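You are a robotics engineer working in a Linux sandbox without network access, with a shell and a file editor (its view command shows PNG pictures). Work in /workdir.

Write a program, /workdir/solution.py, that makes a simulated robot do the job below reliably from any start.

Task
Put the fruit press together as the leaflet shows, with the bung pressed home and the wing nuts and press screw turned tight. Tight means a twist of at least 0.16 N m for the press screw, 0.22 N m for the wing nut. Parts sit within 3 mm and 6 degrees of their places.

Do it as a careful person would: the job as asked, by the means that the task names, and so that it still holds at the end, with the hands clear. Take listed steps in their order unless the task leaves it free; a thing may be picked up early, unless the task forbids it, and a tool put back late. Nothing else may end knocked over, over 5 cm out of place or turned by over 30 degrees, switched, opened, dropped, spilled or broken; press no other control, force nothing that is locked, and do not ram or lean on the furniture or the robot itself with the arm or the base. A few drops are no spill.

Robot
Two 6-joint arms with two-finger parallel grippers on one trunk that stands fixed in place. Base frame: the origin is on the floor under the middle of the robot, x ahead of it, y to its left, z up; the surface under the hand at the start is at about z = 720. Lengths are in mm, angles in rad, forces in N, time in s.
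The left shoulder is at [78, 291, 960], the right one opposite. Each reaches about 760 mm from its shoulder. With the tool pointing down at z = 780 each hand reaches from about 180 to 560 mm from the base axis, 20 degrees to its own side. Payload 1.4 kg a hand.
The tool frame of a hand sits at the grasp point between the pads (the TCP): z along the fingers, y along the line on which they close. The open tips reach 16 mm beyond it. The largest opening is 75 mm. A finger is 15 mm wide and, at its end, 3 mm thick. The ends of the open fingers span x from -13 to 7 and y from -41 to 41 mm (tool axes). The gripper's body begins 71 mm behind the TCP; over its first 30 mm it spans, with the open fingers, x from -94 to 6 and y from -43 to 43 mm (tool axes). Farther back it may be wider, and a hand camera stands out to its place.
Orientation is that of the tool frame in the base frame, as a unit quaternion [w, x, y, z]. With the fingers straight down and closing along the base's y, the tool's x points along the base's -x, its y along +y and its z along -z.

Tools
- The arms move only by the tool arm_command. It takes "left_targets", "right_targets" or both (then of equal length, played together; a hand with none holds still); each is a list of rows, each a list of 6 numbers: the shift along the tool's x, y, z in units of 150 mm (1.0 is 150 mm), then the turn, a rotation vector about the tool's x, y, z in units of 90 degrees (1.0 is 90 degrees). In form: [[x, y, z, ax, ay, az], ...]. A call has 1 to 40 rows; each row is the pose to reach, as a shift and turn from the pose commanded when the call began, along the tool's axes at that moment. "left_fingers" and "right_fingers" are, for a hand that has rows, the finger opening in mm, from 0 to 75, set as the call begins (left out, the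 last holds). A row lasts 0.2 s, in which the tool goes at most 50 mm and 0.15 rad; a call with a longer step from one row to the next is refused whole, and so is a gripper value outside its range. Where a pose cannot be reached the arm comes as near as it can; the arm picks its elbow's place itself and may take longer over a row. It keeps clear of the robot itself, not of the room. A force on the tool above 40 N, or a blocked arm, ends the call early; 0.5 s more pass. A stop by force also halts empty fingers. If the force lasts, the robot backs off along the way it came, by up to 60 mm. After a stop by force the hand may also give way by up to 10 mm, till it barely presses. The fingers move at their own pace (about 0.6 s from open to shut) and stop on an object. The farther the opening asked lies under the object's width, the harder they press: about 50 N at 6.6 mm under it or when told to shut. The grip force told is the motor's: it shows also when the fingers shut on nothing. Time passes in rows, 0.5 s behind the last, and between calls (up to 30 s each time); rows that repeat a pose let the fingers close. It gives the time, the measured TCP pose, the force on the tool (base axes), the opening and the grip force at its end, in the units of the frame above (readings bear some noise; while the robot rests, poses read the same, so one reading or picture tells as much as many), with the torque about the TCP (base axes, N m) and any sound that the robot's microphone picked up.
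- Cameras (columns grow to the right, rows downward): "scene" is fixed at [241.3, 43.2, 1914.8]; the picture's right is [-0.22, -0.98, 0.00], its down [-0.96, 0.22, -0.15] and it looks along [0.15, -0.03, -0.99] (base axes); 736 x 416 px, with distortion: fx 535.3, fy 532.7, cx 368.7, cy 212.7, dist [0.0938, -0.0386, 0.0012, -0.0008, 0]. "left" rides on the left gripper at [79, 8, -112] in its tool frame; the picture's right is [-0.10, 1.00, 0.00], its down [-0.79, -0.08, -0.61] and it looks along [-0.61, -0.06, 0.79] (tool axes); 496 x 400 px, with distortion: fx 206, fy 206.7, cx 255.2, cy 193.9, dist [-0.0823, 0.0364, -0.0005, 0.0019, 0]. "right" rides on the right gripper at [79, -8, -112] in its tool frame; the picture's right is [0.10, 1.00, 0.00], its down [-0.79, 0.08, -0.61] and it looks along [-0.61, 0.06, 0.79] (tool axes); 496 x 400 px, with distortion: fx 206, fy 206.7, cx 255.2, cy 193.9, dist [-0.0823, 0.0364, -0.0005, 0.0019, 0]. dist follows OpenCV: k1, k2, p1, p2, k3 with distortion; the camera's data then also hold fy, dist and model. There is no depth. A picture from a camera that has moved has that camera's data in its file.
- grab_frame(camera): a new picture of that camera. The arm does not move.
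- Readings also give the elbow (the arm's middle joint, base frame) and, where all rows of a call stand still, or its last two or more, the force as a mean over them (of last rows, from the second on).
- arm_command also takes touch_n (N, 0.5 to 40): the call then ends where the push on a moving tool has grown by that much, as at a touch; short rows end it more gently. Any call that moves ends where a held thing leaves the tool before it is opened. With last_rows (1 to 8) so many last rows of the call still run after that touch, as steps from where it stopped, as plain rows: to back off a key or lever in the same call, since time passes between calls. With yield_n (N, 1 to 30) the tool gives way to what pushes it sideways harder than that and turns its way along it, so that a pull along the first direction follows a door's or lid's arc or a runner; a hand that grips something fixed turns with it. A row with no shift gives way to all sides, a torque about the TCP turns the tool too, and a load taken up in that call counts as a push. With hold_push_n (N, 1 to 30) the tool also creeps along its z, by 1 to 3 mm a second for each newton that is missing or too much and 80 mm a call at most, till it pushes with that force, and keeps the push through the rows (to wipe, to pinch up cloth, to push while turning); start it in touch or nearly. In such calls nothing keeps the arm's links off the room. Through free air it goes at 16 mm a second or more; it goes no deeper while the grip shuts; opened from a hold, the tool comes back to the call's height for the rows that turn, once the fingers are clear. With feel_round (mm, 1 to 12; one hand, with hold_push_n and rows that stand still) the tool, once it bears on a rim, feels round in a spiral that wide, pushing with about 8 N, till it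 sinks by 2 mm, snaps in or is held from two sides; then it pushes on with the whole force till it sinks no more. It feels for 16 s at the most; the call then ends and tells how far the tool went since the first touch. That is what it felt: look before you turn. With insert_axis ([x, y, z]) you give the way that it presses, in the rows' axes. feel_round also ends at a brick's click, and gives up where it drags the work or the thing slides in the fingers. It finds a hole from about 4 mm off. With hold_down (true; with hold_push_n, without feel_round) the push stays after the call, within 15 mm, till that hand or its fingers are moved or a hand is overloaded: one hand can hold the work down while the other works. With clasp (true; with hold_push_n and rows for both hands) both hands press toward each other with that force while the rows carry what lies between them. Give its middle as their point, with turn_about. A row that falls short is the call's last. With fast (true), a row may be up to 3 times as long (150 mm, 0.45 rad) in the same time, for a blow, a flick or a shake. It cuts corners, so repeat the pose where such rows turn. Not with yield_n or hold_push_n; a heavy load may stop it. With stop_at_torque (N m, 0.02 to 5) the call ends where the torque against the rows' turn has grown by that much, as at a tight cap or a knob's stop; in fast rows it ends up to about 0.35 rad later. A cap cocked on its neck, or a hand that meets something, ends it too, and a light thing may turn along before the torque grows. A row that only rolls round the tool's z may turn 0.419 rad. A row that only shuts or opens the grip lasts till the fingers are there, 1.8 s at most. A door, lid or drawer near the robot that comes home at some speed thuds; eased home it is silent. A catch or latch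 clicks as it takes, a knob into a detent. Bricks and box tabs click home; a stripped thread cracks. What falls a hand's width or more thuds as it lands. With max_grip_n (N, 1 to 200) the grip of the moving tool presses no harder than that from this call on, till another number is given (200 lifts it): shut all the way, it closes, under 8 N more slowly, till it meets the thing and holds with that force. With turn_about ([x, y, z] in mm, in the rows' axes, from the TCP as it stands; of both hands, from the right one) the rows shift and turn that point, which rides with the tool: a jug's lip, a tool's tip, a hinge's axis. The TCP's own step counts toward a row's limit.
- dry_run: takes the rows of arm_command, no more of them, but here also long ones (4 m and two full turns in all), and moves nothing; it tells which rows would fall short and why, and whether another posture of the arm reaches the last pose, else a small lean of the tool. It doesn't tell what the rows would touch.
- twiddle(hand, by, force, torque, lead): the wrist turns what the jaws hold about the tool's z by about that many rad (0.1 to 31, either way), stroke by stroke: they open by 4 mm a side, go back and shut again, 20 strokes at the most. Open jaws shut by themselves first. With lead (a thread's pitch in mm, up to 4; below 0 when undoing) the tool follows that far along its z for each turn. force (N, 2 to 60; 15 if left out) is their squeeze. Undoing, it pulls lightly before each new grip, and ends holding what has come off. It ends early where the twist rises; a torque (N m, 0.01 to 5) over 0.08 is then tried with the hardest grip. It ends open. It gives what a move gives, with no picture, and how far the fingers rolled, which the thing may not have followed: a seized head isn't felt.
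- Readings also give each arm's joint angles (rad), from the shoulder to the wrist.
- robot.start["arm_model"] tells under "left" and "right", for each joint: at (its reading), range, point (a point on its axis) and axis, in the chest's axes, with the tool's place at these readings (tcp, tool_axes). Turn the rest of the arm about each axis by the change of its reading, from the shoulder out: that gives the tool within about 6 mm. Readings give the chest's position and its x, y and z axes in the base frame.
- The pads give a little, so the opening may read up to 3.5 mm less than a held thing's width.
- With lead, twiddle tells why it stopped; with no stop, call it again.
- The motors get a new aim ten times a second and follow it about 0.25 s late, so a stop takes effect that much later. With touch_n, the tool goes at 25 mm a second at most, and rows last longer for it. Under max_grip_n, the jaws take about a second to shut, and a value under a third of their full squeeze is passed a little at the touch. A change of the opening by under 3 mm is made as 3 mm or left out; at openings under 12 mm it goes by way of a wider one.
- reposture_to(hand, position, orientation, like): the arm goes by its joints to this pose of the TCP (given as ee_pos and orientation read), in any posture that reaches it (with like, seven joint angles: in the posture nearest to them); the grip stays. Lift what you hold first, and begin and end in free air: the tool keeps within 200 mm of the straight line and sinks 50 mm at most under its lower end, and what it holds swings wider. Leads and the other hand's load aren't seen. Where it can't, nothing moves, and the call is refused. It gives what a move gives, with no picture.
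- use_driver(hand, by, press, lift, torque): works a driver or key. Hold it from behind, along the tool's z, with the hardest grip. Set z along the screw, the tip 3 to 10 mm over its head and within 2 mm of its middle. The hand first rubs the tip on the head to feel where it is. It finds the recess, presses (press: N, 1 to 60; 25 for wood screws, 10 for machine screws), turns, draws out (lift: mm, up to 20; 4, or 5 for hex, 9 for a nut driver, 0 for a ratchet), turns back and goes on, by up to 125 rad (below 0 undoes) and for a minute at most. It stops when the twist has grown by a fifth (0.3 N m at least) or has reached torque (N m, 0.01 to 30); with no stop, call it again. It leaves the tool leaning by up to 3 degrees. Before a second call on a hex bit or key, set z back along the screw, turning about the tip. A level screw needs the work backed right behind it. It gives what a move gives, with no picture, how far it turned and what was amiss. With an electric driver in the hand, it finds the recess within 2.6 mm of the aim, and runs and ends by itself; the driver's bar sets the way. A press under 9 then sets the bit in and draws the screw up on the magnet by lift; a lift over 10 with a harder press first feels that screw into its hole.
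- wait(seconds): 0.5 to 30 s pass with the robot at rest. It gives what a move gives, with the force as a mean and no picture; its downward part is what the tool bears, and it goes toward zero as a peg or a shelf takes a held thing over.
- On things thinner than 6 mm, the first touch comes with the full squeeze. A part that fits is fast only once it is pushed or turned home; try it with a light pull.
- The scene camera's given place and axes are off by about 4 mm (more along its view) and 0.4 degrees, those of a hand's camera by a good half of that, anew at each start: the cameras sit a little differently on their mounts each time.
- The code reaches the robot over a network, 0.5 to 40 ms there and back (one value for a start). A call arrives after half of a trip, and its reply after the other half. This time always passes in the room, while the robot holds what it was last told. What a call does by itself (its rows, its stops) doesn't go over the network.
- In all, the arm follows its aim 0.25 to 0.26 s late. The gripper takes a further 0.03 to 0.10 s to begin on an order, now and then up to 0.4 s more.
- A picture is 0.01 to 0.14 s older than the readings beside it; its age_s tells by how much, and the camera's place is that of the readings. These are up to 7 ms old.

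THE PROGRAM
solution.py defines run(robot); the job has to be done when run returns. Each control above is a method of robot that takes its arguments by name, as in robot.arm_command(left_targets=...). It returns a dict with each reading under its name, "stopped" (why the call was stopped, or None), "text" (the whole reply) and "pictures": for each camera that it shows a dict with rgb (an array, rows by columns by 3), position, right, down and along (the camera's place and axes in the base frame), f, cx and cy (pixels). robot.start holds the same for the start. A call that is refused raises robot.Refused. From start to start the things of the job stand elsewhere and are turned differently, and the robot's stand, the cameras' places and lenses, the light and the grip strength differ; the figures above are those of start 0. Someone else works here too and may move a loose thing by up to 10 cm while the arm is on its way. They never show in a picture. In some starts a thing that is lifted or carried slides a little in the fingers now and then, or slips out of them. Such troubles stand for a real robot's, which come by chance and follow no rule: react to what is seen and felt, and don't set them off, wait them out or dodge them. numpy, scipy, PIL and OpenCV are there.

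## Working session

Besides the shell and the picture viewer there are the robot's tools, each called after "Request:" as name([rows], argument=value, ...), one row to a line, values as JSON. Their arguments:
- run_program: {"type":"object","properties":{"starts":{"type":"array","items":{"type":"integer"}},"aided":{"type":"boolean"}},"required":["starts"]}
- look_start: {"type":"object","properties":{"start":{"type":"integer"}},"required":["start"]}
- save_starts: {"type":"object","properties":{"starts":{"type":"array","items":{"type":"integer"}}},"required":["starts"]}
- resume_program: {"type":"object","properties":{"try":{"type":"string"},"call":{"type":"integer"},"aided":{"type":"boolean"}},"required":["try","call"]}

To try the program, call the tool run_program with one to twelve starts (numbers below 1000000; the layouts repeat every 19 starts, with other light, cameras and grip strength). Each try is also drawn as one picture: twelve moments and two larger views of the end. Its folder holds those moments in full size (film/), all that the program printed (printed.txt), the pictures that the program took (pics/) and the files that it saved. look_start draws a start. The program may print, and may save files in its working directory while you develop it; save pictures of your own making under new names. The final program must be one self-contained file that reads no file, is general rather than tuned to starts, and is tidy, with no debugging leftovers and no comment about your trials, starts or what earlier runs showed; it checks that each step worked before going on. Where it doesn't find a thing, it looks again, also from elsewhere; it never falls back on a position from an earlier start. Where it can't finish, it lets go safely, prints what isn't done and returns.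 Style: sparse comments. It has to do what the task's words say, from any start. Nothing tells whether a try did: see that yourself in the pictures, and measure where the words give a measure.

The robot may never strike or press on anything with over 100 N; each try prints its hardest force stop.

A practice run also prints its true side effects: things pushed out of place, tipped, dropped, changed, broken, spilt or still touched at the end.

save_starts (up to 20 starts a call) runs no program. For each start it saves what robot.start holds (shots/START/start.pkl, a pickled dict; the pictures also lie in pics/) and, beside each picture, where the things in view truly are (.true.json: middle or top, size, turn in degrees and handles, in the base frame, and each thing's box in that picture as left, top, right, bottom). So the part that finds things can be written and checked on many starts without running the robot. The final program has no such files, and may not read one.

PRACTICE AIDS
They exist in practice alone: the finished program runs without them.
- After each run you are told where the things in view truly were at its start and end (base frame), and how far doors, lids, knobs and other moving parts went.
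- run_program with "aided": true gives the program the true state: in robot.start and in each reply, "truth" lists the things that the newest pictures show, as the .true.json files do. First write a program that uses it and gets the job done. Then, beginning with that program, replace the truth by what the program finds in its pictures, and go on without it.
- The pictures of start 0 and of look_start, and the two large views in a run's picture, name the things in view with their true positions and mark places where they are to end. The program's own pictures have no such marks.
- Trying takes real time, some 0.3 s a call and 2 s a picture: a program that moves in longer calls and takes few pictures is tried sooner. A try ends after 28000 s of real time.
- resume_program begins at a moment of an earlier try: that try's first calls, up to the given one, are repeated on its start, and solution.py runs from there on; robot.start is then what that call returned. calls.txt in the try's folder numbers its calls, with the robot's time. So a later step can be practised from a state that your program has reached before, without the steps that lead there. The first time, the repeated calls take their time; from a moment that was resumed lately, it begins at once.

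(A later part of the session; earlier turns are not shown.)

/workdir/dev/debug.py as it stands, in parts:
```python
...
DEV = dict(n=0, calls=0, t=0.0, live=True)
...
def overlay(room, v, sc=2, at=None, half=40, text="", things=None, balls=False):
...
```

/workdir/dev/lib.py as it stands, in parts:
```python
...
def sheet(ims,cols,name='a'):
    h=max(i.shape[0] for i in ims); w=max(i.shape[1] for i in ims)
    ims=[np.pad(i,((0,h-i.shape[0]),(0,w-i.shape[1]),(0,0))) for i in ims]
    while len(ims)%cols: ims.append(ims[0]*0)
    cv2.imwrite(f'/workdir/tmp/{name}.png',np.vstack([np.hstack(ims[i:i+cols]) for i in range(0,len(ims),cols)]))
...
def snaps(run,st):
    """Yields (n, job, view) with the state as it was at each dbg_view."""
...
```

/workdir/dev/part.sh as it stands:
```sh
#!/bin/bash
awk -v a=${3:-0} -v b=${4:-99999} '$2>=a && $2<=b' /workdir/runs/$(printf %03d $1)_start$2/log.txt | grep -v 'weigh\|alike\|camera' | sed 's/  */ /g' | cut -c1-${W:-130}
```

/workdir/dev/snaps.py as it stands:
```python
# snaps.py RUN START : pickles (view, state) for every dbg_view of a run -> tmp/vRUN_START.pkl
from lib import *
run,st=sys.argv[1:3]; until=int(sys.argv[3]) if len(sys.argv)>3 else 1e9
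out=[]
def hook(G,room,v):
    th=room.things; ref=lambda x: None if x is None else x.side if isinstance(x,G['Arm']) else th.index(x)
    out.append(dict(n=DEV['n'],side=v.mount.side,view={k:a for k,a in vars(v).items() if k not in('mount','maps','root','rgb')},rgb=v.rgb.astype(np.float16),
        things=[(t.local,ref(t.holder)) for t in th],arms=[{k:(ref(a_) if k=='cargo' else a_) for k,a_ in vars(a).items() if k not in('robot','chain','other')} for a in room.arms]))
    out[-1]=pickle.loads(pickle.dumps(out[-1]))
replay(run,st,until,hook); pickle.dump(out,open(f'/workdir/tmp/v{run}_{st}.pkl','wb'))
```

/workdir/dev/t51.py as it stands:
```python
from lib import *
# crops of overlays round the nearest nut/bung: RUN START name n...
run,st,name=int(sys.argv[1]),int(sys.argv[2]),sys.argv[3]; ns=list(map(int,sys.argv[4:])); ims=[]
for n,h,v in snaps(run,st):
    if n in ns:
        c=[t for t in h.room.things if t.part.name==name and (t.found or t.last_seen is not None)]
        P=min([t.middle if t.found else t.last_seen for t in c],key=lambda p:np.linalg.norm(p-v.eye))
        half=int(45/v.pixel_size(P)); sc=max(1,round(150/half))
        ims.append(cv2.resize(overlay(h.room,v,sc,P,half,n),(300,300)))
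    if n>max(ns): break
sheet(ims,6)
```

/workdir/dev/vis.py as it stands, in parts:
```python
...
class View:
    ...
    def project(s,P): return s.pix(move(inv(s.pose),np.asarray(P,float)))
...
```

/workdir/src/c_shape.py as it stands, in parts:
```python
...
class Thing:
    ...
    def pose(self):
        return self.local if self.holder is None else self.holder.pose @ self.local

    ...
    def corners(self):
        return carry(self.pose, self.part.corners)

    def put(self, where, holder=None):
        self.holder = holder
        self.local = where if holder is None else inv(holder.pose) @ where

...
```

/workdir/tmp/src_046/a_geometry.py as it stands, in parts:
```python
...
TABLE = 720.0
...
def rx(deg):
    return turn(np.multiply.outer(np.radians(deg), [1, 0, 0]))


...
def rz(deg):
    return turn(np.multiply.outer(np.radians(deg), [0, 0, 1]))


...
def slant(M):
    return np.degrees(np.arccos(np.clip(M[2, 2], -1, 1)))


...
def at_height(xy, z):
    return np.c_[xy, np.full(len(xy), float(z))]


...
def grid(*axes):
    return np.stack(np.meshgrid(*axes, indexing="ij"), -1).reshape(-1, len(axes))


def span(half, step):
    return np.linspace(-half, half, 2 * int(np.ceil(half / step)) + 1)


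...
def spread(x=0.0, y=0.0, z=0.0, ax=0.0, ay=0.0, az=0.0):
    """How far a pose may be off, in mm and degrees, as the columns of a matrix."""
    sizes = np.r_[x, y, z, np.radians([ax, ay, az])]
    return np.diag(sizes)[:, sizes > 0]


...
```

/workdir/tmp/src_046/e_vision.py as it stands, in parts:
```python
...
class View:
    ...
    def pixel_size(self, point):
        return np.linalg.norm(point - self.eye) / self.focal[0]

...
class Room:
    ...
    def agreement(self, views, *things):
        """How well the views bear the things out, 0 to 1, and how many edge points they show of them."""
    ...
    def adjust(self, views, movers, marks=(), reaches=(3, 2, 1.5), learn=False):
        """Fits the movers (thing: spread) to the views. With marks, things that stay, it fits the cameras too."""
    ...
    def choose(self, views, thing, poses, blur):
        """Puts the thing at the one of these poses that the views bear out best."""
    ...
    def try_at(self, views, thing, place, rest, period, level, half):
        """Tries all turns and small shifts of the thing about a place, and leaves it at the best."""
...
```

View /workdir/tmp/a.png

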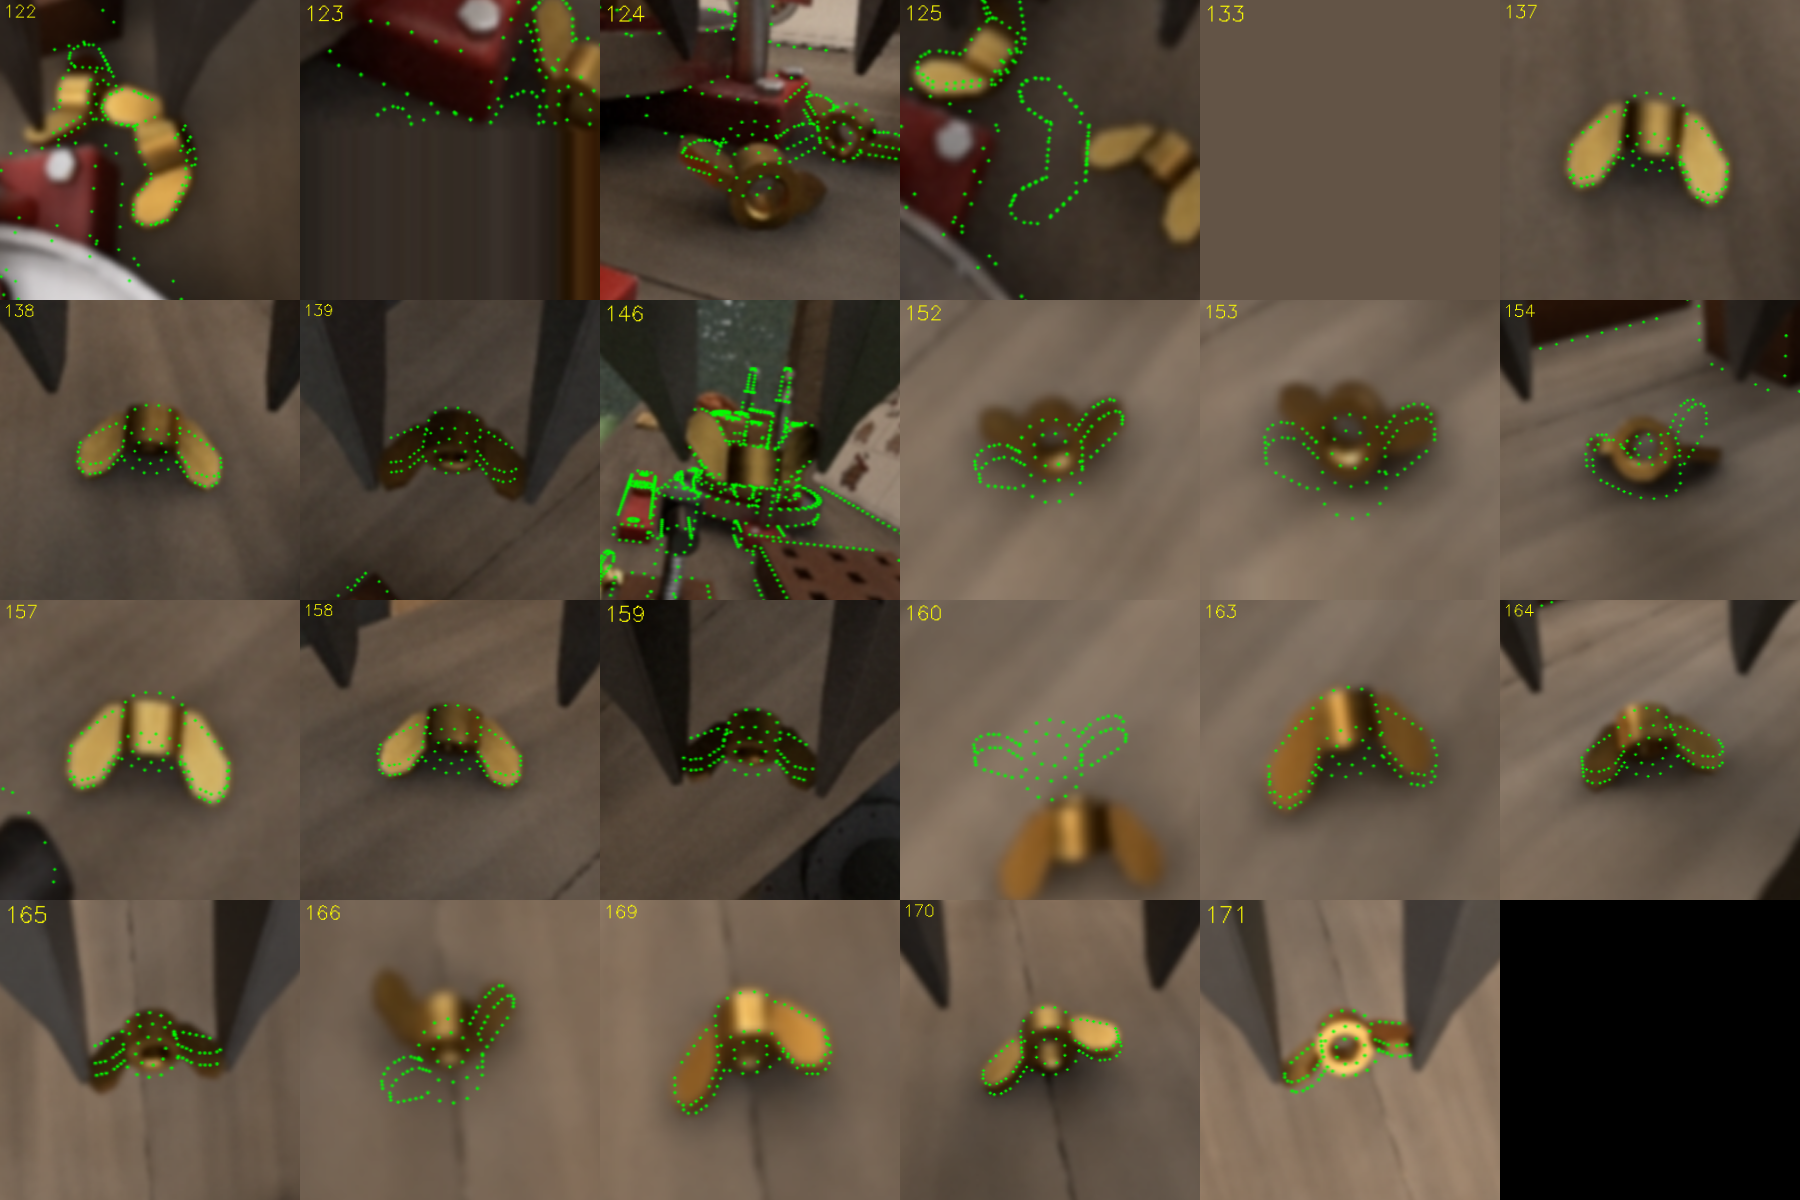

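```bash
cd /workdir; W=190 dev/part.sh 48 0 1119 1230; echo ....; W=190 dev/part.sh 48 0 1289 1420
```

```text
676/136 1119 try wing nut[330.2 -149.2 728.5 yaw -14.1 slant 90.0] 0.67
676/136 1119 FIND wing nut[330.2 -149.2 728.5 yaw -14.1 slant 90.0]
676/136 1119 plan wing nut 4.79 carries 1 right tilts (hd 76 tilt 25) (hd 135 tilt -35) width 40.00 to [340.0 -110.0 724.2 yaw 45.0 slant 30.0]
678/137 1122 spot wing nut[329.2 -149.9 728.5 yaw -14.7 slant 90.0] 0.48 85 0.72
680/138 1124 spot wing nut[327.6 -149.8 728.3 yaw -12.3 slant 90.1] 0.40 84 0.72
685/138 1130 at grasp [2.16 1.1 1.07]
686/138 1131 on table [3.38 1.53 3.67] 1.84
688/138 1134 gap 38.80 40.00 [0.3 1.02 3.69]
691/139 1140 in hand [-7.46 -0.06 10.8 -0.01 -6.32 0.23] 0.21 0.30 73
692/139 1143 settled [-0.23 -1.47 1.71]
697/139 1150 SAVE 16 cross beam
697/139 1150 plan wing nut 3.92 carries 1 right tilts (hd 90 tilt 35) (hd -0 tilt 35) width 26.77 to [402.7 -319.9 728.3 yaw -14.7 slant 89.1]
699/140 1157 spot wing nut[477.2 -33.5 728.7 yaw 81.4 slant 88.9] 0.53 59 0.65
701/141 1160 spot wing nut[476.4 -32.6 728.6 yaw 78.8 slant 88.9] 0.49 22 0.46
706/141 1166 at grasp [-1.04 -0.77 -0.45]
707/141 1167 on table [1.19 0.28 3.01] 1.59
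709/141 1171 gap 10.90 26.77 [10.69 -3.52 2.66]
717/142 1187 try wing nut[398.5 -325.8 728.5 yaw -1.1 slant 90.2] 0.64
717/142 1187 FIND? wing nut[398.5 -325.8 728.5 yaw -1.1 slant 90.2]
719/143 1190 try wing nut[400.5 -326.3 728.5 yaw -2.2 slant 90.2] 0.76
719/143 1190 FIND wing nut[400.5 -326.3 728.5 yaw -2.2 slant 90.2]
719/143 1190 plan wing nut 3.72 carries 1 right tilts (hd -92 tilt -20) (hd 76 tilt 51) width 39.60 to [400.0 -330.0 722.9 yaw 180.0 slant 20.0]
721/144 1194 spot wing nut[401.3 -324.8 728.4 yaw -2.0 slant 90.2] 0.71 80 0.53
723/145 1196 spot wing nut[401.2 -325.2 728.4 yaw -2.7 slant 90.2] 0.66 79 0.51
726/145 1201 at grasp [ 1.33 -0.86 0.64]
727/145 1202 on table [-1.32 0.29 2.57] 2.00
729/145 1204 gap 38.00 39.60 [-2.79 -0.14 2.23]
732/146 1213 in hand [-1.36 -0.52 -1.21 -0.24 -5.32 0.42] 0.25 0.44 67
733/146 1216 settled [1.65 0.82 1.68]
738/146 1224 SAVE 17 cross beam
738/146 1224 plan cross beam 3.27 carries 1 left tilts (hd -90 tilt -15) (hd 90 tilt -15) width 32 to [494.8 107.6 873.9 yaw -90.1 slant 0.0]
....
775/156 1289 try wing nut[336.9 -115.8 728.4 yaw 40.8 slant 90.0] 0.37
775/156 1289 try wing nut[346.0 -116.6 728.4 yaw 42.5 slant 90.0] 0.52
775/156 1289 try wing nut[349.3 -119.0 720.0 yaw 95.4 slant 0.0] 0.35
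775/156 1289 FIND wing nut[346.0 -116.6 728.4 yaw 42.5 slant 90.0]
775/156 1289 plan wing nut 4.25 carries 1 right tilts (hd 132 tilt 25) (hd -45 tilt -35) width 40.00 to [320.0 -10.0 724.2 yaw -135.0 slant 30.0]
777/157 1293 spot wing nut[348.7 -117.4 728.3 yaw 43.0 slant 90.0] 0.46 85 0.60
779/158 1295 spot wing nut[351.2 -121.0 728.3 yaw 43.0 slant 90.0] 0.34 84 0.72
781/158 1298 at grasp [-0.1 -0.43 0.67]
782/158 1299 on table [0.42 0.6 5.11] 2.01
784/158 1301 gap 38.80 40.00 [0.63 1.12 4.59]
787/159 1310 in hand [ 0.19 -0.49 0.22 0.15 -1.1 0.29] 0.26 0.26 72
788/159 1313 settled [ 0.29 -0.01 0.31]
793/159 1321 plan wing nut 2.21 carries 1 left tilts (hd -45 tilt 15) (hd -45 tilt 15) width 40.00 to [494.9 207.6 896.9 yaw -135.1 slant 0.0]
796/160 1330 spot wing nut[327.7 -12.6 720.0 yaw -132.0 slant 0.0] 0.09 87 0.00
796/160 1330 absent wing nut[327.7 -12.6 720.0 yaw -132.0 slant 0.0]
796/160 1330 FAILED the wing nut is not where it was
797/161 1330 try wing nut[313.9 -5.9 728.4 yaw -133.9 slant 90.0] 0.52
797/161 1330 try wing nut[313.3 3.1 720.0 yaw 90.2 slant 0.0] 0.16
797/161 1330 FIND? wing nut[313.9 -5.9 728.4 yaw -133.9 slant 90.0]
799/162 1334 try wing nut[315.4 -5.1 728.3 yaw -130.4 slant 90.1] 0.45
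799/162 1334 try wing nut[306.2 -2.1 720.0 yaw 0.9 slant 0.0] 0.19
799/162 1334 try wing nut[311.7 -7.1 728.3 yaw -143.2 slant 90.2] 0.51
799/162 1334 FIND wing nut[311.7 -7.1 728.3 yaw -143.2 slant 90.2]
799/162 1334 plan wing nut 3.57 carries 1 left tilts (hd -53 tilt 35) (hd 90 tilt -35) width 40.00 to [400.0 330.0 722.9 yaw 0.0 slant 20.0]
801/163 1339 spot wing nut[312.4 -4.6 728.2 yaw -137.7 slant 90.3] 0.42 86 0.47
803/164 1341 spot wing nut[312.7 -4.2 728.1 yaw -132.9 slant 90.3] 0.28 85 0.53
806/164 1346 at grasp [-0.63 -0.17 -0.02]
807/164 1347 on table [-0.26 -0.14 1.01] 0.84
809/164 1349 gap 38.80 40.00 [0.61 0.85 0.85]
812/165 1358 in hand [-0.02 -0.03 -0.17 0.06 -0.65 -0.21] 0.24 0.28 70
813/165 1361 settled [-1.65 -1.44 0.07]
818/165 1368 plan wing nut 2.21 carries 1 left tilts (hd -90 tilt 20) (hd -75 tilt 20) width 40.00 to [494.9 207.6 896.9 yaw 14.9 slant 0.0]
820/166 1375 spot wing nut[401.6 328.3 720.0 yaw 31.4 slant 0.0] 0.19 85 0.34
820/166 1375 FAILED the wing nut is not where it was
821/167 1375 try wing nut[404.9 327.4 728.4 yaw -12.0 slant 90.0] 0.50
821/167 1375 try wing nut[401.7 315.6 720.0 yaw -9.5 slant 0.0] 0.20
821/167 1375 FIND? wing nut[404.9 327.4 728.4 yaw -12.0 slant 90.0]
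823/168 1378 try wing nut[403.6 327.7 728.3 yaw -9.1 slant 90.0] 0.58
823/168 1378 try wing nut[397.0 306.7 720.0 yaw 91.9 slant 0.0] 0.30
823/168 1378 try wing nut[402.1 328.6 728.4 yaw -3.8 slant 89.9] 0.67
823/168 1378 FIND wing nut[402.1 328.6 728.4 yaw -3.8 slant 89.9]
823/168 1378 plan wing nut 4.29 carries 1 left tilts (hd 86 tilt 30) (hd -103 tilt -31) width 39.60 to [400.0 330.0 724.2 yaw 180.0 slant 30.0]
825/169 1385 spot wing nut[401.0 328.3 728.4 yaw -2.8 slant 89.9] 0.70 84 0.61
827/170 1387 spot wing nut[400.6 328.5 728.4 yaw -3.3 slant 89.9] 0.65 85 0.67
830/170 1392 at grasp [-0.37 -0.15 -0.14]
831/170 1393 on table [0.11 0.38 0.87] 0.53
833/170 1395 gap 38.30 39.60 [ 2.85 -0.03 1.01]
836/171 1404 in hand [-0.16 -0.32 -0.13 0.36 -2. -0.49] 0.19 0.23 73
837/171 1407 settled [ 3.47 -0.95 0.17]
842/171 1414 plan wing nut 2.21 carries 1 left tilts (hd 90 tilt 20) (hd -75 tilt 20) width 40.00 to [494.9 207.6 896.9 yaw 14.9 slant 0.0]
```

```bash
cd /workdir; for r in 044 046 048; do for d in runs/${r}_start*; do echo == $d; grep 'plan wing\|FAILED.*wing\|SAVE.*beam\|SAVE.*wing\|SOUND' $d/log.txt | awk '/plan wing/{f=1} f' | sed 's/carries/c/; s/tilts//; s/plan wing nut//; s/\[[0-9. -]*yaw//; s/FAILED the wing nut/F/; s/^[0-9]*\///' | cut -c1-100; done; done | grep -v 'start0' | awk '{printf "%s\n",$0}' | sed -n 1,175p
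```

```text
== runs/044_start10
== runs/044_start11
== runs/044_start15
120 958  3.53 c 1 right  (hd 47 tilt -5) (hd 45 tilt 55) width 40.00 to  135.0 slant 30.0]
123 991 SAVE 16 cross beam
123 991  3.18 c 1 right  (hd 19 tilt 35) (hd -90 tilt -35) width 40.00 to  180.0 slant 20.0]
126 1022 SAVE 17 cross beam
131 1058 SAVE 18 cross beam
131 1058  3.18 c 1 right  (hd 45 tilt 55) (hd 45 tilt 55) width 40.00 to  134.7 slant 0.0]
152 1430 SAVE 19 wing nuts
152 1430  2.48 c 1 right  (hd -90 tilt 25) (hd 45 tilt 25) width 40.00 to  -45.3 slant 0.0]
182 1806 SAVE 20 wing nuts
== runs/044_start3
126 1064  7.31 c 2 left  (hd -69 tilt 45) (hd 60 tilt 45) width 40.00 to  150.0 slant 90.0]
129 1095  3.02 c 1 left  (hd 60 tilt -15) (hd -45 tilt 55) width 40.00 to  45.0 slant 20.0]
130 1098 F lies otherwise
130 1098  3.92 c 1 left  (hd 62 tilt -20) (hd -31 tilt 51) width 39.60 to  45.0 slant 20.0]
133 1124  2.25 c 1 left  (hd -32 tilt 51) (hd -76 tilt 50) width 4.80 to  0.0 slant 20.0]
134 1138 SAVE 16 cross beam
134 1138  4.69 c 1 right  (hd 52 tilt 25) (hd -90 tilt -35) width 40.00 to  180.0 slant 30.0]
138 1172 SAVE 17 cross beam
140 1185 F is not where it was
149 1230 SAVE 18 cross beam
149 1230  2.31 c 1 left  (hd -90 tilt 15) (hd -45 tilt 15) width 40.00 to  45.0 slant 0.0]
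150 1240 F lies otherwise
150 1240  3.81 c 1 right  (hd 64 tilt 55) (hd 45 tilt 55) width 40.00 to  -45.0 slant 0.0]
152 1253 F is not where it was
156 1278  2.21 c 1 left  (hd 15 tilt 30) (hd -75 tilt 30) width 40.00 to  15.0 slant 0.0]
156 1278  2.21 c 1 left  (hd 15 tilt 30) (hd -75 tilt 30) width 40.00 to  15.0 slant 0.0]
156 1278  2.14 c 1 right  (hd 120 tilt 25) (hd 14 tilt 25) width 16.63 to  0.0 slant 0.0]
157 1283 F lies otherwise
157 1283  2.21 c 1 left  (hd 15 tilt 30) (hd -75 tilt 30) width 40.00 to  15.0 slant 0.0]
157 1283  2.21 c 1 left  (hd 15 tilt 30) (hd -75 tilt 30) width 40.00 to  15.0 slant 0.0]
157 1283  3.87 c 1 left  (hd -14 tilt 25) (hd -60 tilt 25) width 39.60 to  45.0 slant 0.0]
159 1309 F was missed
159 1312  2.21 c 1 left  (hd 15 tilt 30) (hd -75 tilt 30) width 40.00 to  15.0 slant 0.0]
159 1312  2.21 c 1 left  (hd 15 tilt 30) (hd -75 tilt 30) width 40.00 to  15.0 slant 0.0]
159 1312  4.02 c 1 right  (hd -14 tilt 20) (hd -60 tilt 20) width 39.60 to  45.0 slant 0.0]
160 1322 F is not where it was
163 1328  2.53 c 1 left  (hd -104 tilt 10) (hd -15 tilt 10) width 40.00 to  75.0 slant 0.0]
163 1328  2.53 c 1 left  (hd -104 tilt 10) (hd -15 tilt 10) width 40.00 to  75.0 slant 0.0]
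163 1328  2.56 c 1 left  (hd 3 tilt 20) (hd -45 tilt 20) width 40.00 to  45.0 slant 0.0]
166 1364 F went astray
166 1367  2.50 c 1 left  (hd -104 tilt 10) (hd -15 tilt 10) width 40.00 to  75.0 slant 0.0]
178 1625 F is not on its thread
180 1632  2.21 c 1 left  (hd -71 tilt 30) (hd -75 tilt 30) width 40.00 to  15.0 slant 0.0]
189 1768 F doesn't go in
== runs/046_start12
126 963  5.74 c 2 right  (hd -87 tilt -5) (hd -0 tilt -5) width 40.00 to  -90.0 slant 90.0]
129 1000  3.13 c 1 right  (hd -0 tilt 35) (hd 135 tilt -35) width 40.00 to  45.0 slant 20.0]
130 1003 F lies otherwise
130 1003  4.08 c 1 right  (hd -0 tilt 40) (hd 121 tilt -31) width 39.60 to  45.0 slant 20.0]
133 1035 SAVE 16 cross beam
133 1035  4.98 c 1 right  (hd -8 tilt 55) (hd -53 tilt 55) width 40.42 to  -146.6 slant 90.0]
140 1080  4.51 c 1 right  (hd 126 tilt -10) (hd 58 tilt 51) width 39.60 to  135.0 slant 30.0]
144 1118  4.24 c 1 right  (hd 8 tilt 25) (hd 53 tilt 25) width 36.90 to  108.0 slant 89.8]
148 1156  2.03 c 1 right  (hd 83 tilt -0) (hd 37 tilt -0) width 22.03 to  35.1 slant 89.9]
152 1192  7.03 c 2 right  (hd -32 tilt -0) (hd -0 tilt -0) width 40.00 to  90.0 slant 90.0]
153 1198 F is not where it was
155 1202  2.32 c 1 right  (hd 38 tilt 0) (hd 83 tilt 0) width 28.56 to  103.1 slant 90.3]
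159 1239  2.03 c 1 right  (hd 105 tilt -0) (hd 105 tilt -0) width 21.79 to  103.2 slant 90.1]
163 1277  4.02 c 1 right  (hd 26 tilt -5) (hd -58 tilt 56) width 39.60 to  45.0 slant 30.0]
166 1306 SAVE 17 cross beam
175 1384 SAVE 18 cross beam
175 1384  2.30 c 1 right  (hd -45 tilt 45) (hd 75 tilt 45) width 40.00 to  165.0 slant 0.0]
205 1795 SAVE 19 wing nuts
205 1795  2.20 c 1 right  (hd -50 tilt 40) (hd 90 tilt 40) width 40.00 to  -180.0 slant 0.0]
235 2177 SAVE 20 wing nuts
== runs/046_start13
== runs/046_start14
118 897  3.25 c 1 left  (hd -72 tilt 40) (hd 90 tilt -30) width 40.00 to  0.0 slant 20.0]
120 913 F was missed
120 916  3.46 c 1 right  (hd 109 tilt -15) (hd -45 tilt 55) width 40.00 to  45.0 slant 20.0]
122 930 F is not where it was
124 935  4.16 c 1 right  (hd 65 tilt -5) (hd 58 tilt 56) width 39.60 to  135.0 slant 30.0]
126 955 SOUND [('heard', 'thud')]
128 973  3.40 c 1 right  (hd -22 tilt 35) (hd -68 tilt 35) width 22.15 to  -64.8 slant 90.1]
132 1008  6.24 c 1 right  (hd 15 tilt 25) (hd 122 tilt -36) width 39.60 to  45.0 slant 30.0]
132 1008  6.24 c 1 right  (hd 15 tilt 25) (hd 122 tilt -36) width 39.60 to  45.0 slant 30.0]
132 1008  6.24 c 1 right  (hd 15 tilt 25) (hd 122 tilt -36) width 39.60 to  45.0 slant 30.0]
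135 1049  6.24 c 1 right  (hd 15 tilt 25) (hd 122 tilt -36) width 39.60 to  45.0 slant 30.0]
138 1086 SAVE 16 cross beam
138 1086  4.68 c 1 right  (hd 8 tilt 30) (hd 8 tilt 30) width 32.70 to  49.4 slant 90.0]
142 1123  4.11 c 1 right  (hd -82 tilt -10) (hd -32 tilt 51) width 39.60 to  45.0 slant 30.0]
145 1152 SAVE 17 cross beam
150 1198 SAVE 18 cross beam
150 1198  2.29 c 1 right  (hd -45 tilt 45) (hd 60 tilt 45) width 40.00 to  150.2 slant 0.0]
185 1725 SAVE 19 wing nuts
185 1725  2.50 c 1 right  (hd 135 tilt -30) (hd -90 tilt -30) width 40.00 to  -179.8 slant 0.0]
218 2186 SAVE 20 wing nuts
== runs/046_start18
== runs/046_start5
118 929  3.64 c 1 right  (hd 45 tilt 40) (hd 45 tilt 40) width 34.58 to  -86.8 slant 89.9]
== runs/046_start8
116 952  4.34 c 1 left  (hd -173 tilt -5) (hd -45 tilt 55) width 40.00 to  45.0 slant 30.0]
119 988 SAVE 16 cross beam
119 988  4.86 c 1 right  (hd 83 tilt 40) (hd 37 tilt 40) width 38.92 to  -79.6 slant 89.2]
124 1037  4.78 c 1 right  (hd 98 tilt 40) (hd -37 tilt 40) width 23.26 to  147.9 slant 89.9]
128 1082  4.05 c 1 left  (hd 53 tilt -20) (hd -14 tilt 51) width 39.60 to  90.0 slant 20.0]
133 1151  3.56 c 1 right  (hd 42 tilt 40) (hd 135 tilt -30) width 40.00 to  45.0 slant 20.0]
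134 1155 F lies otherwise
134 1155  4.42 c 1 right  (hd 42 tilt 40) (hd 103 tilt -21) width 39.60 to  0.0 slant 30.0]
137 1188 SAVE 17 cross beam
142 1240 SAVE 18 cross beam
142 1240  2.20 c 1 left  (hd 135 tilt -30) (hd 105 tilt -30) width 40.00 to  15.1 slant 0.0]
151 1376 F doesn't go in
151 1376  2.89 c 1 left  (hd 104 tilt -32) (hd 104 tilt -33) width 41.00 to  15.1 slant 0.0]
168 1689 SAVE 19 wing nuts
168 1689  2.20 c 1 left  (hd -90 tilt 35) (hd -90 tilt 35) width 40.00 to  0.1 slant 0.0]
179 1830 F doesn't go in
179 1830  2.32 c 1 left  (hd -89 tilt 35) (hd -59 tilt 35) width 40.90 to  30.1 slant 0.0]
186 1943 F doesn't go in
186 1943  2.41 c 1 left  (hd -59 tilt 39) (hd -29 tilt 39) width 40.90 to  60.1 slant 0.0]
224 2436 SAVE 20 wing nuts
116 930  6.47 c 2 left  (hd 1 tilt 45) (hd 60 tilt 45) width 40.00 to  150.0 slant 90.0]
118 947 SOUND [('heard', 'thud')]
120 962  5.51 c 1 left  (hd -75 tilt -0) (hd -75 tilt -0) width 21.35 to  104.2 slant 89.5]
122 992 F was missed
122 995  4.53 c 1 right  (hd 15 tilt 50) (hd -30 tilt 50) width 39.47 to  58.4 slant 89.6]
124 1023 F was missed
124 1026  3.85 c 1 right  (hd -75 tilt -10) (hd 60 tilt -10) width 21.32 to  -119.4 slant 89.4]
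125 1036 F is not where it was
127 1039  2.20 c 1 right  (hd 142 tilt -0) (hd 142 tilt -0) width 25.76 to  154.4 slant 90.1]
131 1081  4.33 c 1 left  (hd -108 tilt 40) (hd 121 tilt -31) width 39.60 to  45.0 slant 20.0]
133 1104 F was missed
133 1106  4.04 c 1 right  (hd 78 tilt -10) (hd 77 tilt 51) width 39.60 to  180.0 slant 30.0]
134 1116 F is not where it was
136 1119  4.79 c 1 right  (hd 76 tilt 25) (hd 135 tilt -35) width 40.00 to  45.0 slant 30.0]
139 1150 SAVE 16 cross beam
139 1150  3.92 c 1 right  (hd 90 tilt 35) (hd -0 tilt 35) width 26.77 to  -14.7 slant 89.1]
143 1190  3.72 c 1 right  (hd -92 tilt -20) (hd 76 tilt 51) width 39.60 to  180.0 slant 20.0]
146 1224 SAVE 17 cross beam
151 1266 SAVE 18 cross beam
151 1266  2.36 c 1 left  (hd -45 tilt 20) (hd -45 tilt 20) width 40.00 to  44.9 slant 0.0]
152 1271 F lies otherwise
152 1271  2.56 c 1 left  (hd -29 tilt 35) (hd -75 tilt 35) width 40.00 to  14.9 slant 0.0]
154 1276 F is not where it was
156 1289  4.25 c 1 right  (hd 132 tilt 25) (hd -45 tilt -35) width 40.00 to  -135.0 slant 30.0]
159 1321  2.21 c 1 left  (hd -45 tilt 15) (hd -45 tilt 15) width 40.00 to  -135.1 slant 0.0]
160 1330 F is not where it was
162 1334  3.57 c 1 left  (hd -53 tilt 35) (hd 90 tilt -35) width 40.00 to  0.0 slant 20.0]
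165 1368  2.21 c 1 left  (hd -90 tilt 20) (hd -75 tilt 20) width 40.00 to  14.9 slant 0.0]
166 1375 F is not where it was
168 1378  4.29 c 1 left  (hd 86 tilt 30) (hd -103 tilt -31) width 39.60 to  180.0 slant 30.0]
171 1414  2.21 c 1 left  (hd 90 tilt 20) (hd -75 tilt 20) width 40.00 to  14.9 slant 0.0]
190 1713 SAVE 19 wing nuts
190 1713  2.28 c 1 right  (hd 90 tilt 30) (hd 45 tilt 30) width 40.00 to  134.9 slant 0.0]
221 2084 SAVE 20 wing nuts
== runs/048_start1
121 887  3.37 c 1 right  (hd 62 tilt -10) (hd 90 tilt 50) width 40.00 to  180.0 slant 30.0]
124 924 SAVE 16 cross beam
124 924  3.21 c 1 right  (hd 30 tilt 50) (hd 75 tilt 50) width 24.63 to  66.2 slant 90.0]
128 968  2.03 c 1 left  (hd 53 tilt -0) (hd 53 tilt -0) width 21.40 to  51.6 slant 90.0]
132 1009  2.02 c 1 left  (hd 53 tilt 0) (hd 53 tilt 0) width 22.30 to  55.4 slant 89.6]
136 1041  6.06 c 2 right  (hd 153 tilt -5) (hd 60 tilt -5) width 40.00 to  -30.0 slant 90.0]
138 1056 F lies otherwise
138 1059  2.10 c 1 left  (hd -120 tilt 0) (hd -75 tilt 0) width 21.24 to  105.5 slant 90.4]
142 1101  4.58 c 1 left  (hd -11 tilt -5) (hd -77 tilt 56) width 39.60 to  0.0 slant 30.0]
144 1117 F was missed
144 1120  5.04 c 1 left  (hd -10 tilt -5) (hd -77 tilt 56) width 39.60 to  0.0 slant 30.0]
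145 1122 F is not where it was
147 1126  3.24 c 1 left  (hd -101 tilt -20) (hd -90 tilt 50) width 40.00 to  0.0 slant 20.0]
150 1154 SAVE 17 cross beam
155 1196 SAVE 18 cross beam
155 1196  2.21 c 1 left  (hd -90 tilt 30) (hd -75 tilt 30) width 40.00 to  15.1 slant 0.0]
156 1206 F is not where it was
158 1210  3.32 c 1 left  (hd -75 tilt 40) (hd 90 tilt -30) width 40.00 to  0.0 slant 20.0]
161 1246  2.21 c 1 left  (hd -90 tilt 30) (hd -75 tilt 30) width 40.00 to  15.1 slant 0.0]
162 1252 F is not where it was
164 1256  2.21 c 1 left  (hd -90 tilt 30) (hd -75 tilt 30) width 40.00 to  -164.9 slant 0.0]
193 1619 SAVE 19 wing nuts
193 1619  3.44 c 1 left  (hd 77 tilt -20) (hd -90 tilt 50) width 40.00 to  0.0 slant 20.0]
196 1657  2.22 c 1 right  (hd 90 tilt 35) (hd 75 tilt 35) width 40.00 to  -14.9 slant 0.0]
197 1666 F is not where it was
199 1677  3.24 c 1 right  (hd 87 tilt 35) (hd 135 tilt -35) width 40.00 to  45.0 slant 20.0]
```

```bash
cd /workdir/dev; time python3 snaps.py 48 1 1130; python3 t51.py 48 1 "wing nut" 122 123 124 127 129 130 133 137 138 139 143 144 145 148 149 150 156 157 158 159 160 161 162 163 194 195 196 197 198 199;  W=150 ./part.sh 48 1 1126 1260 | grep -v 'lower\|off\|beam'
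```

```text
replay end: until
669/147 1126 try wing nut[375.6 288.6 720.1 yaw -9.6 slant 0.0] 0.43
669/147 1126 try wing nut[376.5 289.5 720.0 yaw 167.0 slant 0.0] 0.41
669/147 1126 try wing nut[380.2 308.1 728.4 yaw -10.8 slant 90.0] 0.43
669/147 1126 FIND wing nut[380.2 308.1 728.4 yaw -10.8 slant 90.0]
669/147 1126 plan wing nut 3.24 carries 1 left tilts (hd -101 tilt -20) (hd -90 tilt 50) width 40.00 to [340.0 30.0 722.9 yaw 0.0 slant 20.0]
671/148 1129 spot wing nut[383.2 310.1 728.4 yaw -4.0 slant 90.0] 0.28 82 0.03
673/149 1131 spot wing nut[382.7 309.4 728.3 yaw -5.2 slant 90.0] 0.26 83 0.04
674/149 1133 at grasp [ 0.84 0.44 -1.25]
675/149 1134 on table [ 0.76 0.29 -0.86] 2.04
677/149 1137 gap 38.80 40.00 [ 2.57 -0.2 -1.16]
680/150 1143 in hand [ 0.29 0.29 -0.02 -0.02 0.33 0.01] 0.27 0.30 67
681/150 1146 settled [ 1.17 -0.31 -0.27]
694/152 1168 at grasp [-0.47 0.36 0.49]
695/152 1170 gap 31.80 32 [-0.38 0.86 -0.09]
698/153 1180 in hand [ 0.24 -0.09 0.15 0.23 0.18 -0.07] 0.80 0.80 98
701/154 1183 in hand [-0.13 -0.06 -0.07 -0.1 0. 0.11] 0.81 0.81 97
703/154 1186 settled [ 0.29 -0.15 -0.92]
711/155 1196 plan wing nut 2.21 carries 1 left tilts (hd -90 tilt 30) (hd -75 tilt 30) width 40.00 to [494.8 60.1 897.4 yaw 15.1 slant 0.0]
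714/156 1206 spot wing nut[336.0 35.4 720.0 yaw 22.6 slant 0.0] 0.18 85 0.63
714/156 1206 FAILED the wing nut is not where it was
715/157 1206 try wing nut[339.1 32.2 728.4 yaw -166.3 slant 90.0] 0.43
715/157 1206 try wing nut[344.1 33.5 720.0 yaw 92.4 slant 0.0] 0.31
715/157 1206 try wing nut[336.6 37.6 720.0 yaw 58.1 slant 0.0] 0.30
715/157 1206 FIND? wing nut[339.1 32.2 728.4 yaw -166.3 slant 90.0]
717/158 1210 try wing nut[340.3 31.2 728.4 yaw -164.7 slant 90.0] 0.41
717/158 1210 try wing nut[344.3 23.4 728.4 yaw -174.6 slant 90.0] 0.31
717/158 1210 try wing nut[349.7 43.6 720.0 yaw 161.0 slant 0.0] 0.27
717/158 1210 FIND wing nut[340.3 31.2 728.4 yaw -164.7 slant 90.0]
717/158 1210 plan wing nut 3.32 carries 1 left tilts (hd -75 tilt 40) (hd 90 tilt -30) width 40.00 to [400.0 290.0 722.9 yaw 0.0 slant 20.0]
719/159 1214 spot wing nut[338.5 31.4 728.4 yaw -168.8 slant 90.0] 0.42 84 0.74
721/160 1216 spot wing nut[338.1 33.1 728.4 yaw -166.4 slant 90.0] 0.35 85 0.48
725/160 1222 at grasp [ 1.62 -0.95 -0.33]
726/160 1223 on table [ 1.72 -1.07 -0.05] 1.27
728/160 1225 gap 38.80 40.00 [-1.3 2.86 -0.49]
731/161 1234 in hand [ -5.65 0.92 11.39 -0.36 -25.71 0.16] 0.21 0.55 74
732/161 1238 settled [ -2.23 -1.09 -10.3 ]
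737/161 1246 plan wing nut 2.21 carries 1 left tilts (hd -90 tilt 30) (hd -75 tilt 30) width 40.00 to [494.8 60.1 897.4 yaw 15.1 slant 0.0]
739/162 1252 spot wing nut[408.1 297.2 720.0 yaw -0.1 slant 0.0] 0.06 85 0.01
739/162 1252 absent wing nut[408.1 297.2 720.0 yaw -0.1 slant 0.0]
739/162 1252 FAILED the wing nut is not where it was
740/163 1252 try wing nut[404.1 313.9 728.4 yaw 167.3 slant 90.1] 0.49
740/163 1252 try wing nut[401.7 318.3 720.0 yaw 89.9 slant 0.0] 0.37
740/163 1252 try wing nut[406.1 319.4 720.0 yaw 59.0 slant 0.0] 0.33
740/163 1252 FIND? wing nut[404.1 313.9 728.4 yaw 167.3 slant 90.1]
742/164 1256 try wing nut[403.5 315.0 728.4 yaw 166.7 slant 90.1] 0.65
742/164 1256 FIND wing nut[403.5 315.0 728.4 yaw 166.7 slant 90.1]
742/164 1256 plan wing nut 2.21 carries 1 left tilts (hd -90 tilt 30) (hd -75 tilt 30) width 40.00 to [494.8 60.1 897.4 yaw -164.9 slant 0.0]
744/165 1259 spot wing nut[339.7 107.9 720.0 yaw 178.1 slant 0.0] 0.58 85 0.40
real	2m11.292s
user	2m9.572s
sys	0m1.972s
```

View /workdir/tmp/a.png

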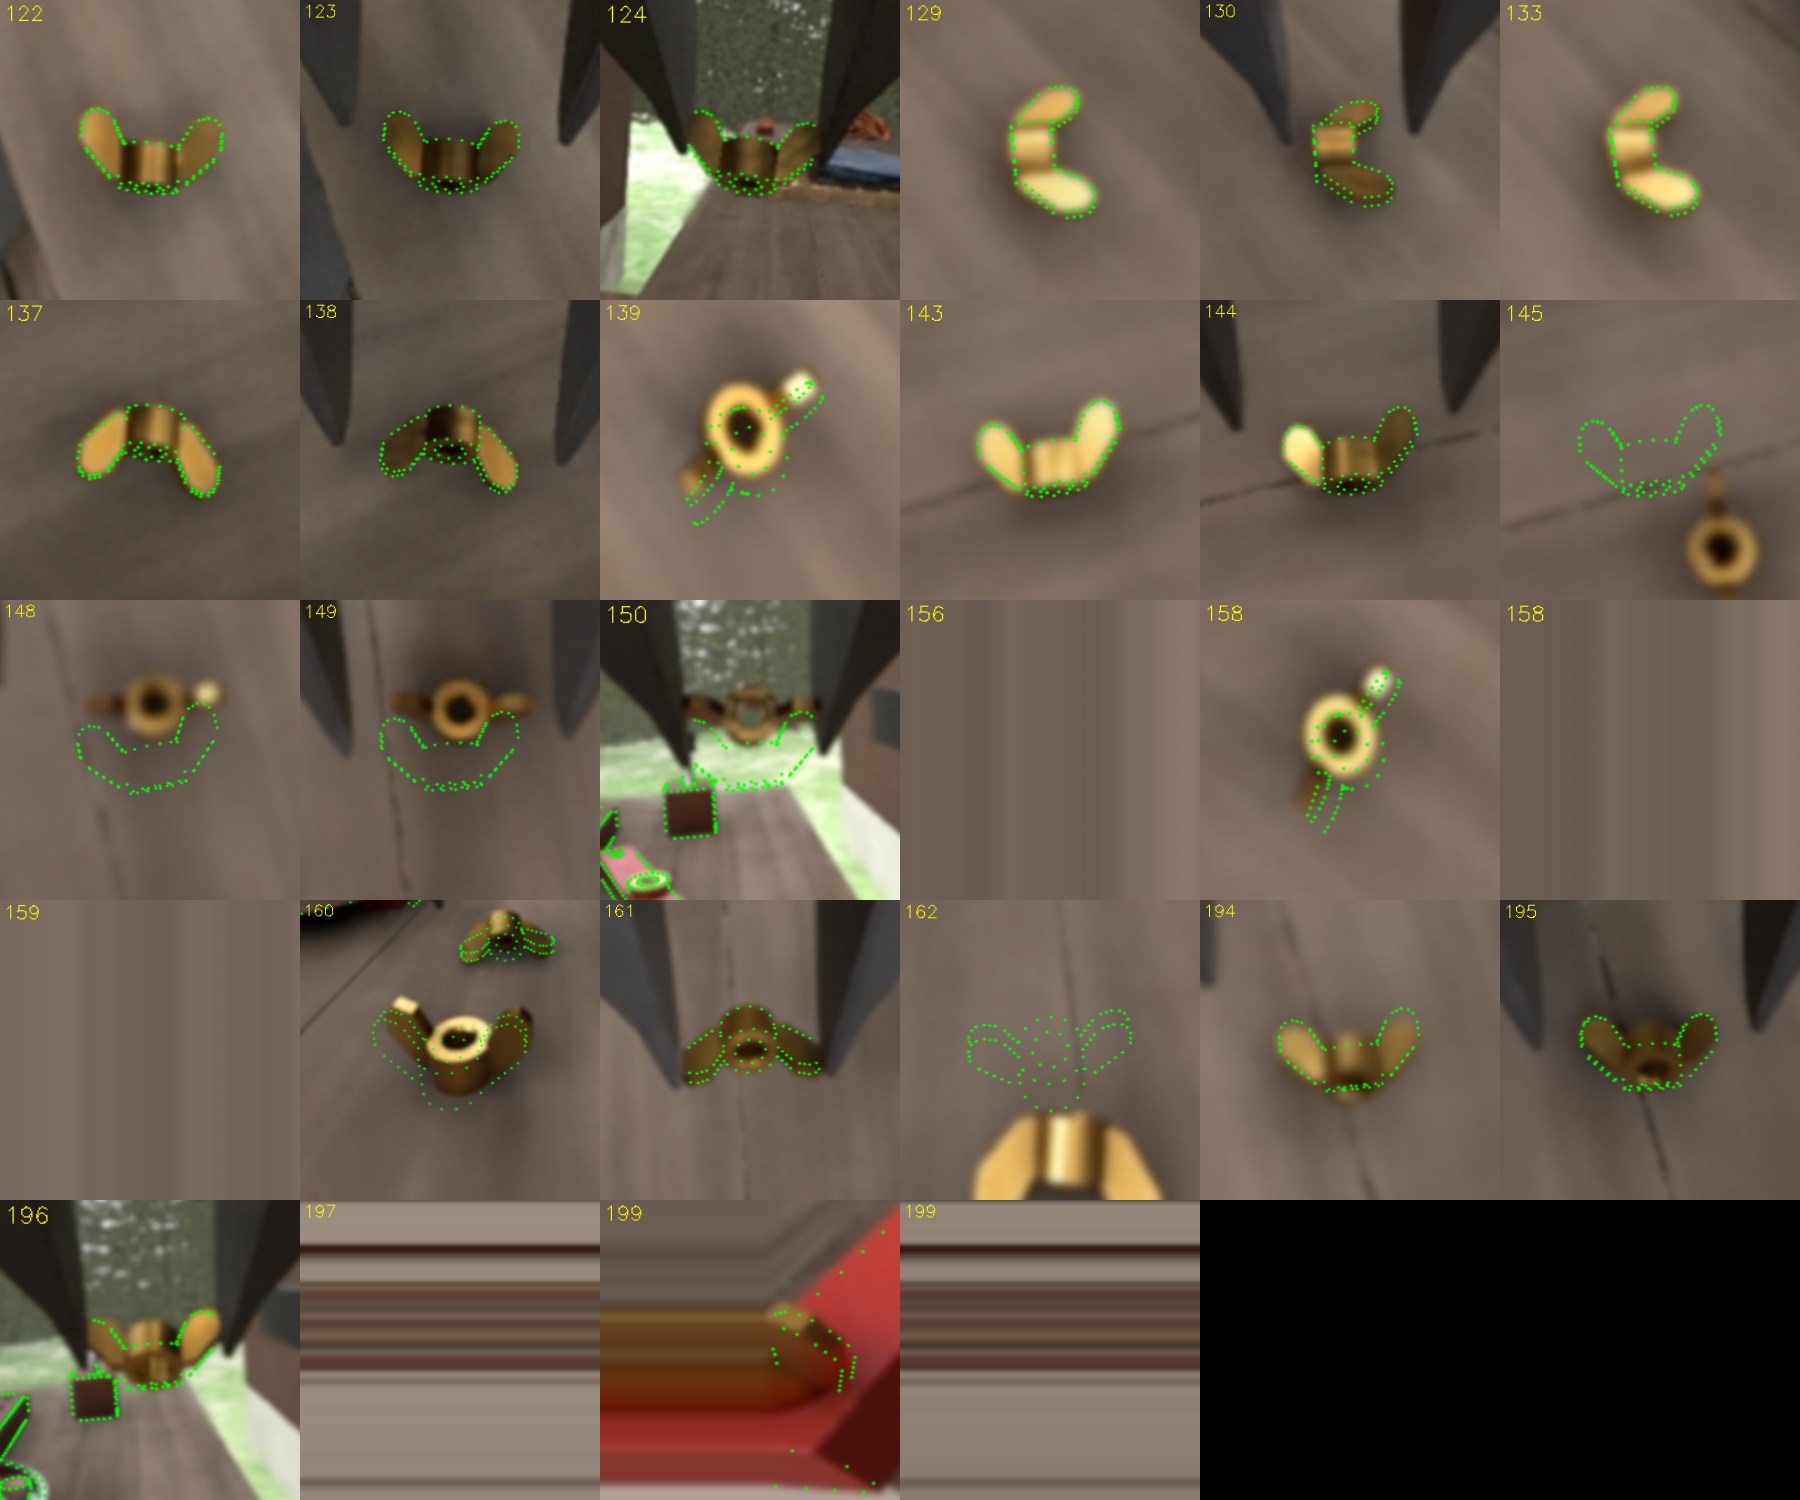

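```bash
cd /workdir/dev; cat > t52.py <<'E'
from lib import *
# free attitude fits of nuts near the camera
run,st=int(sys.argv[1]),int(sys.argv[2]); ns=list(map(int,sys.argv[3:])); ims=[]
for n,h,v in snaps(run,st):
    if n not in ns: continue
    room=h.room; c=[t for t in h.nuts if t.found and t.holder is None]
    axis=lambda t: np.linalg.norm(v.project(t.middle)-v.size/2)
    t=min(c,key=axis); P=t.middle; res=[]
    DEV['quiet']=True
    for sl,roll in [(0,0),(90,0),(90,15),(90,-15),(126,0)]:
        R=rx(sl)@rz(roll); C=np.vstack(t.part.solids)@R.T; lo,hi=C.min(0),C.max(0)
        rest=pose(R,-np.r_[(lo+hi)[:2]/2,lo[2]])
        room.try_at([v],t,P[:2],rest,360 if sl else 180,TABLE,10)
        room.choose([v],t,pose(p=at_height(grid(span(3,.7),span(3,.7)),0))@t.pose,1.)
        room.adjust([v],{t:spread(4,4,.5,6,6,8)},reaches=(3,2,2,1.5,1.5))
        res.append((room.agreement([v],t)[0],t.pose))
    fit,M=max(res,key=lambda r:r[0]); t.put(M)
    print(n,np.array([r[0] for r in res]),'slant %.0f roll %.0f low %.1f'%(slant(M),np.degrees(np.arcsin(M[2,0])),t.corners[:,2].min()-TABLE))
    half=int(32/v.pixel_size(P)); sc=max(1,round(150/half))
    ims.append(cv2.resize(overlay(room,v,sc,t.middle,half,n),(220,220)))
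sheet(ims,8,sys.argv[2]=='0' and 'a' or 'b')
E
python3 t52.py 48 0 137 138 144 145 152 153 157 158 163 164 166 169 170 & python3 t52.py 48 1 122 123 129 130 133 137 138 143 144 148 149 159 160 165 166 194 195; wait; python3 -c "
import cv2,numpy as np
cv2.imwrite('/workdir/tmp/a.png',np.vstack([cv2.imread('/workdir/tmp/a.png'),cv2.imread('/workdir/tmp/b.png')]))"
```

```text
137 [0.27 0.35 0.46 0.25 0.29] slant 89 roll 16 low -0.0
138 [0.39 0.39 0.39 0.36 0.66] slant 125 roll 1 low 0.2
144 [0.42 0.7  0.72 0.68 0.54] slant 91 roll 14 low -0.2
145 [0.41 0.61 0.65 0.6  0.47] slant 91 roll 14 low -0.1
152 [0.42 0.36 0.29 0.33 0.51] slant 126 roll 0 low -0.2
153 [0.44 0.32 0.34 0.25 0.32] slant 2 roll -0 low -0.3
157 [0.32 0.5  0.47 0.44 0.73] slant 123 roll -1 low 0.6
158 [0.32 0.48 0.34 0.42 0.69] slant 129 roll 0 low -0.6
163 [0. 0. 0. 0. 0.] slant 0 roll 0 low 0.0
164 [0. 0. 0. 0. 0.] slant 0 roll 0 low 0.0
166 [0. 0. 0. 0. 0.] slant 1 roll 0 low -0.2
169 [0.37 0.59 0.7  0.32 0.4 ] slant 91 roll 18 low -0.2
170 [0.27 0.38 0.66 0.31 0.27] slant 91 roll 17 low -0.3
122 [0.29 0.77 0.72 0.7  0.51] slant 89 roll -0 low 0.1
123 [0.2  0.67 0.66 0.64 0.34] slant 91 roll 3 low -0.0
129 [0.57 0.4  0.27 0.43 0.49] slant 5 roll 2 low -0.7
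130 [0.25 0.42 0.39 0.66 0.29] slant 90 roll -19 low -0.2
133 [0.56 0.38 0.36 0.4  0.47] slant 4 roll -1 low -0.6
137 [0.39 0.72 0.76 0.72 0.63] slant 94 roll 9 low -0.8
138 [0.22 0.7  0.54 0.71 0.47] slant 90 roll -16 low -0.0
143 [0.28 0.63 0.66 0.65 0.49] slant 88 roll 13 low 0.1
144 [0.18 0.64 0.53 0.65 0.41] slant 86 roll -13 low 0.1
148 [0.41 0.22 0.22 0.28 0.21] slant 2 roll 1 low -0.3
149 [0.65 0.29 0.27 0.26 0.28] slant 2 roll -1 low -0.3
159 [0.3  0.38 0.4  0.43 0.64] slant 129 roll 1 low -1.0
160 [0.25 0.32 0.33 0.29 0.67] slant 122 roll -2 low 0.7
165 [0.58 0.33 0.38 0.39 0.44] slant 1 roll 1 low -0.1
166 [0.56 0.39 0.33 0.3  0.22] slant 3 roll 2 low -0.4
194 [0.36 0.48 0.5  0.48 0.59] slant 123 roll 1 low 0.5
195 [0.21 0.39 0.44 0.42 0.64] slant 123 roll 1 low 0.7
```

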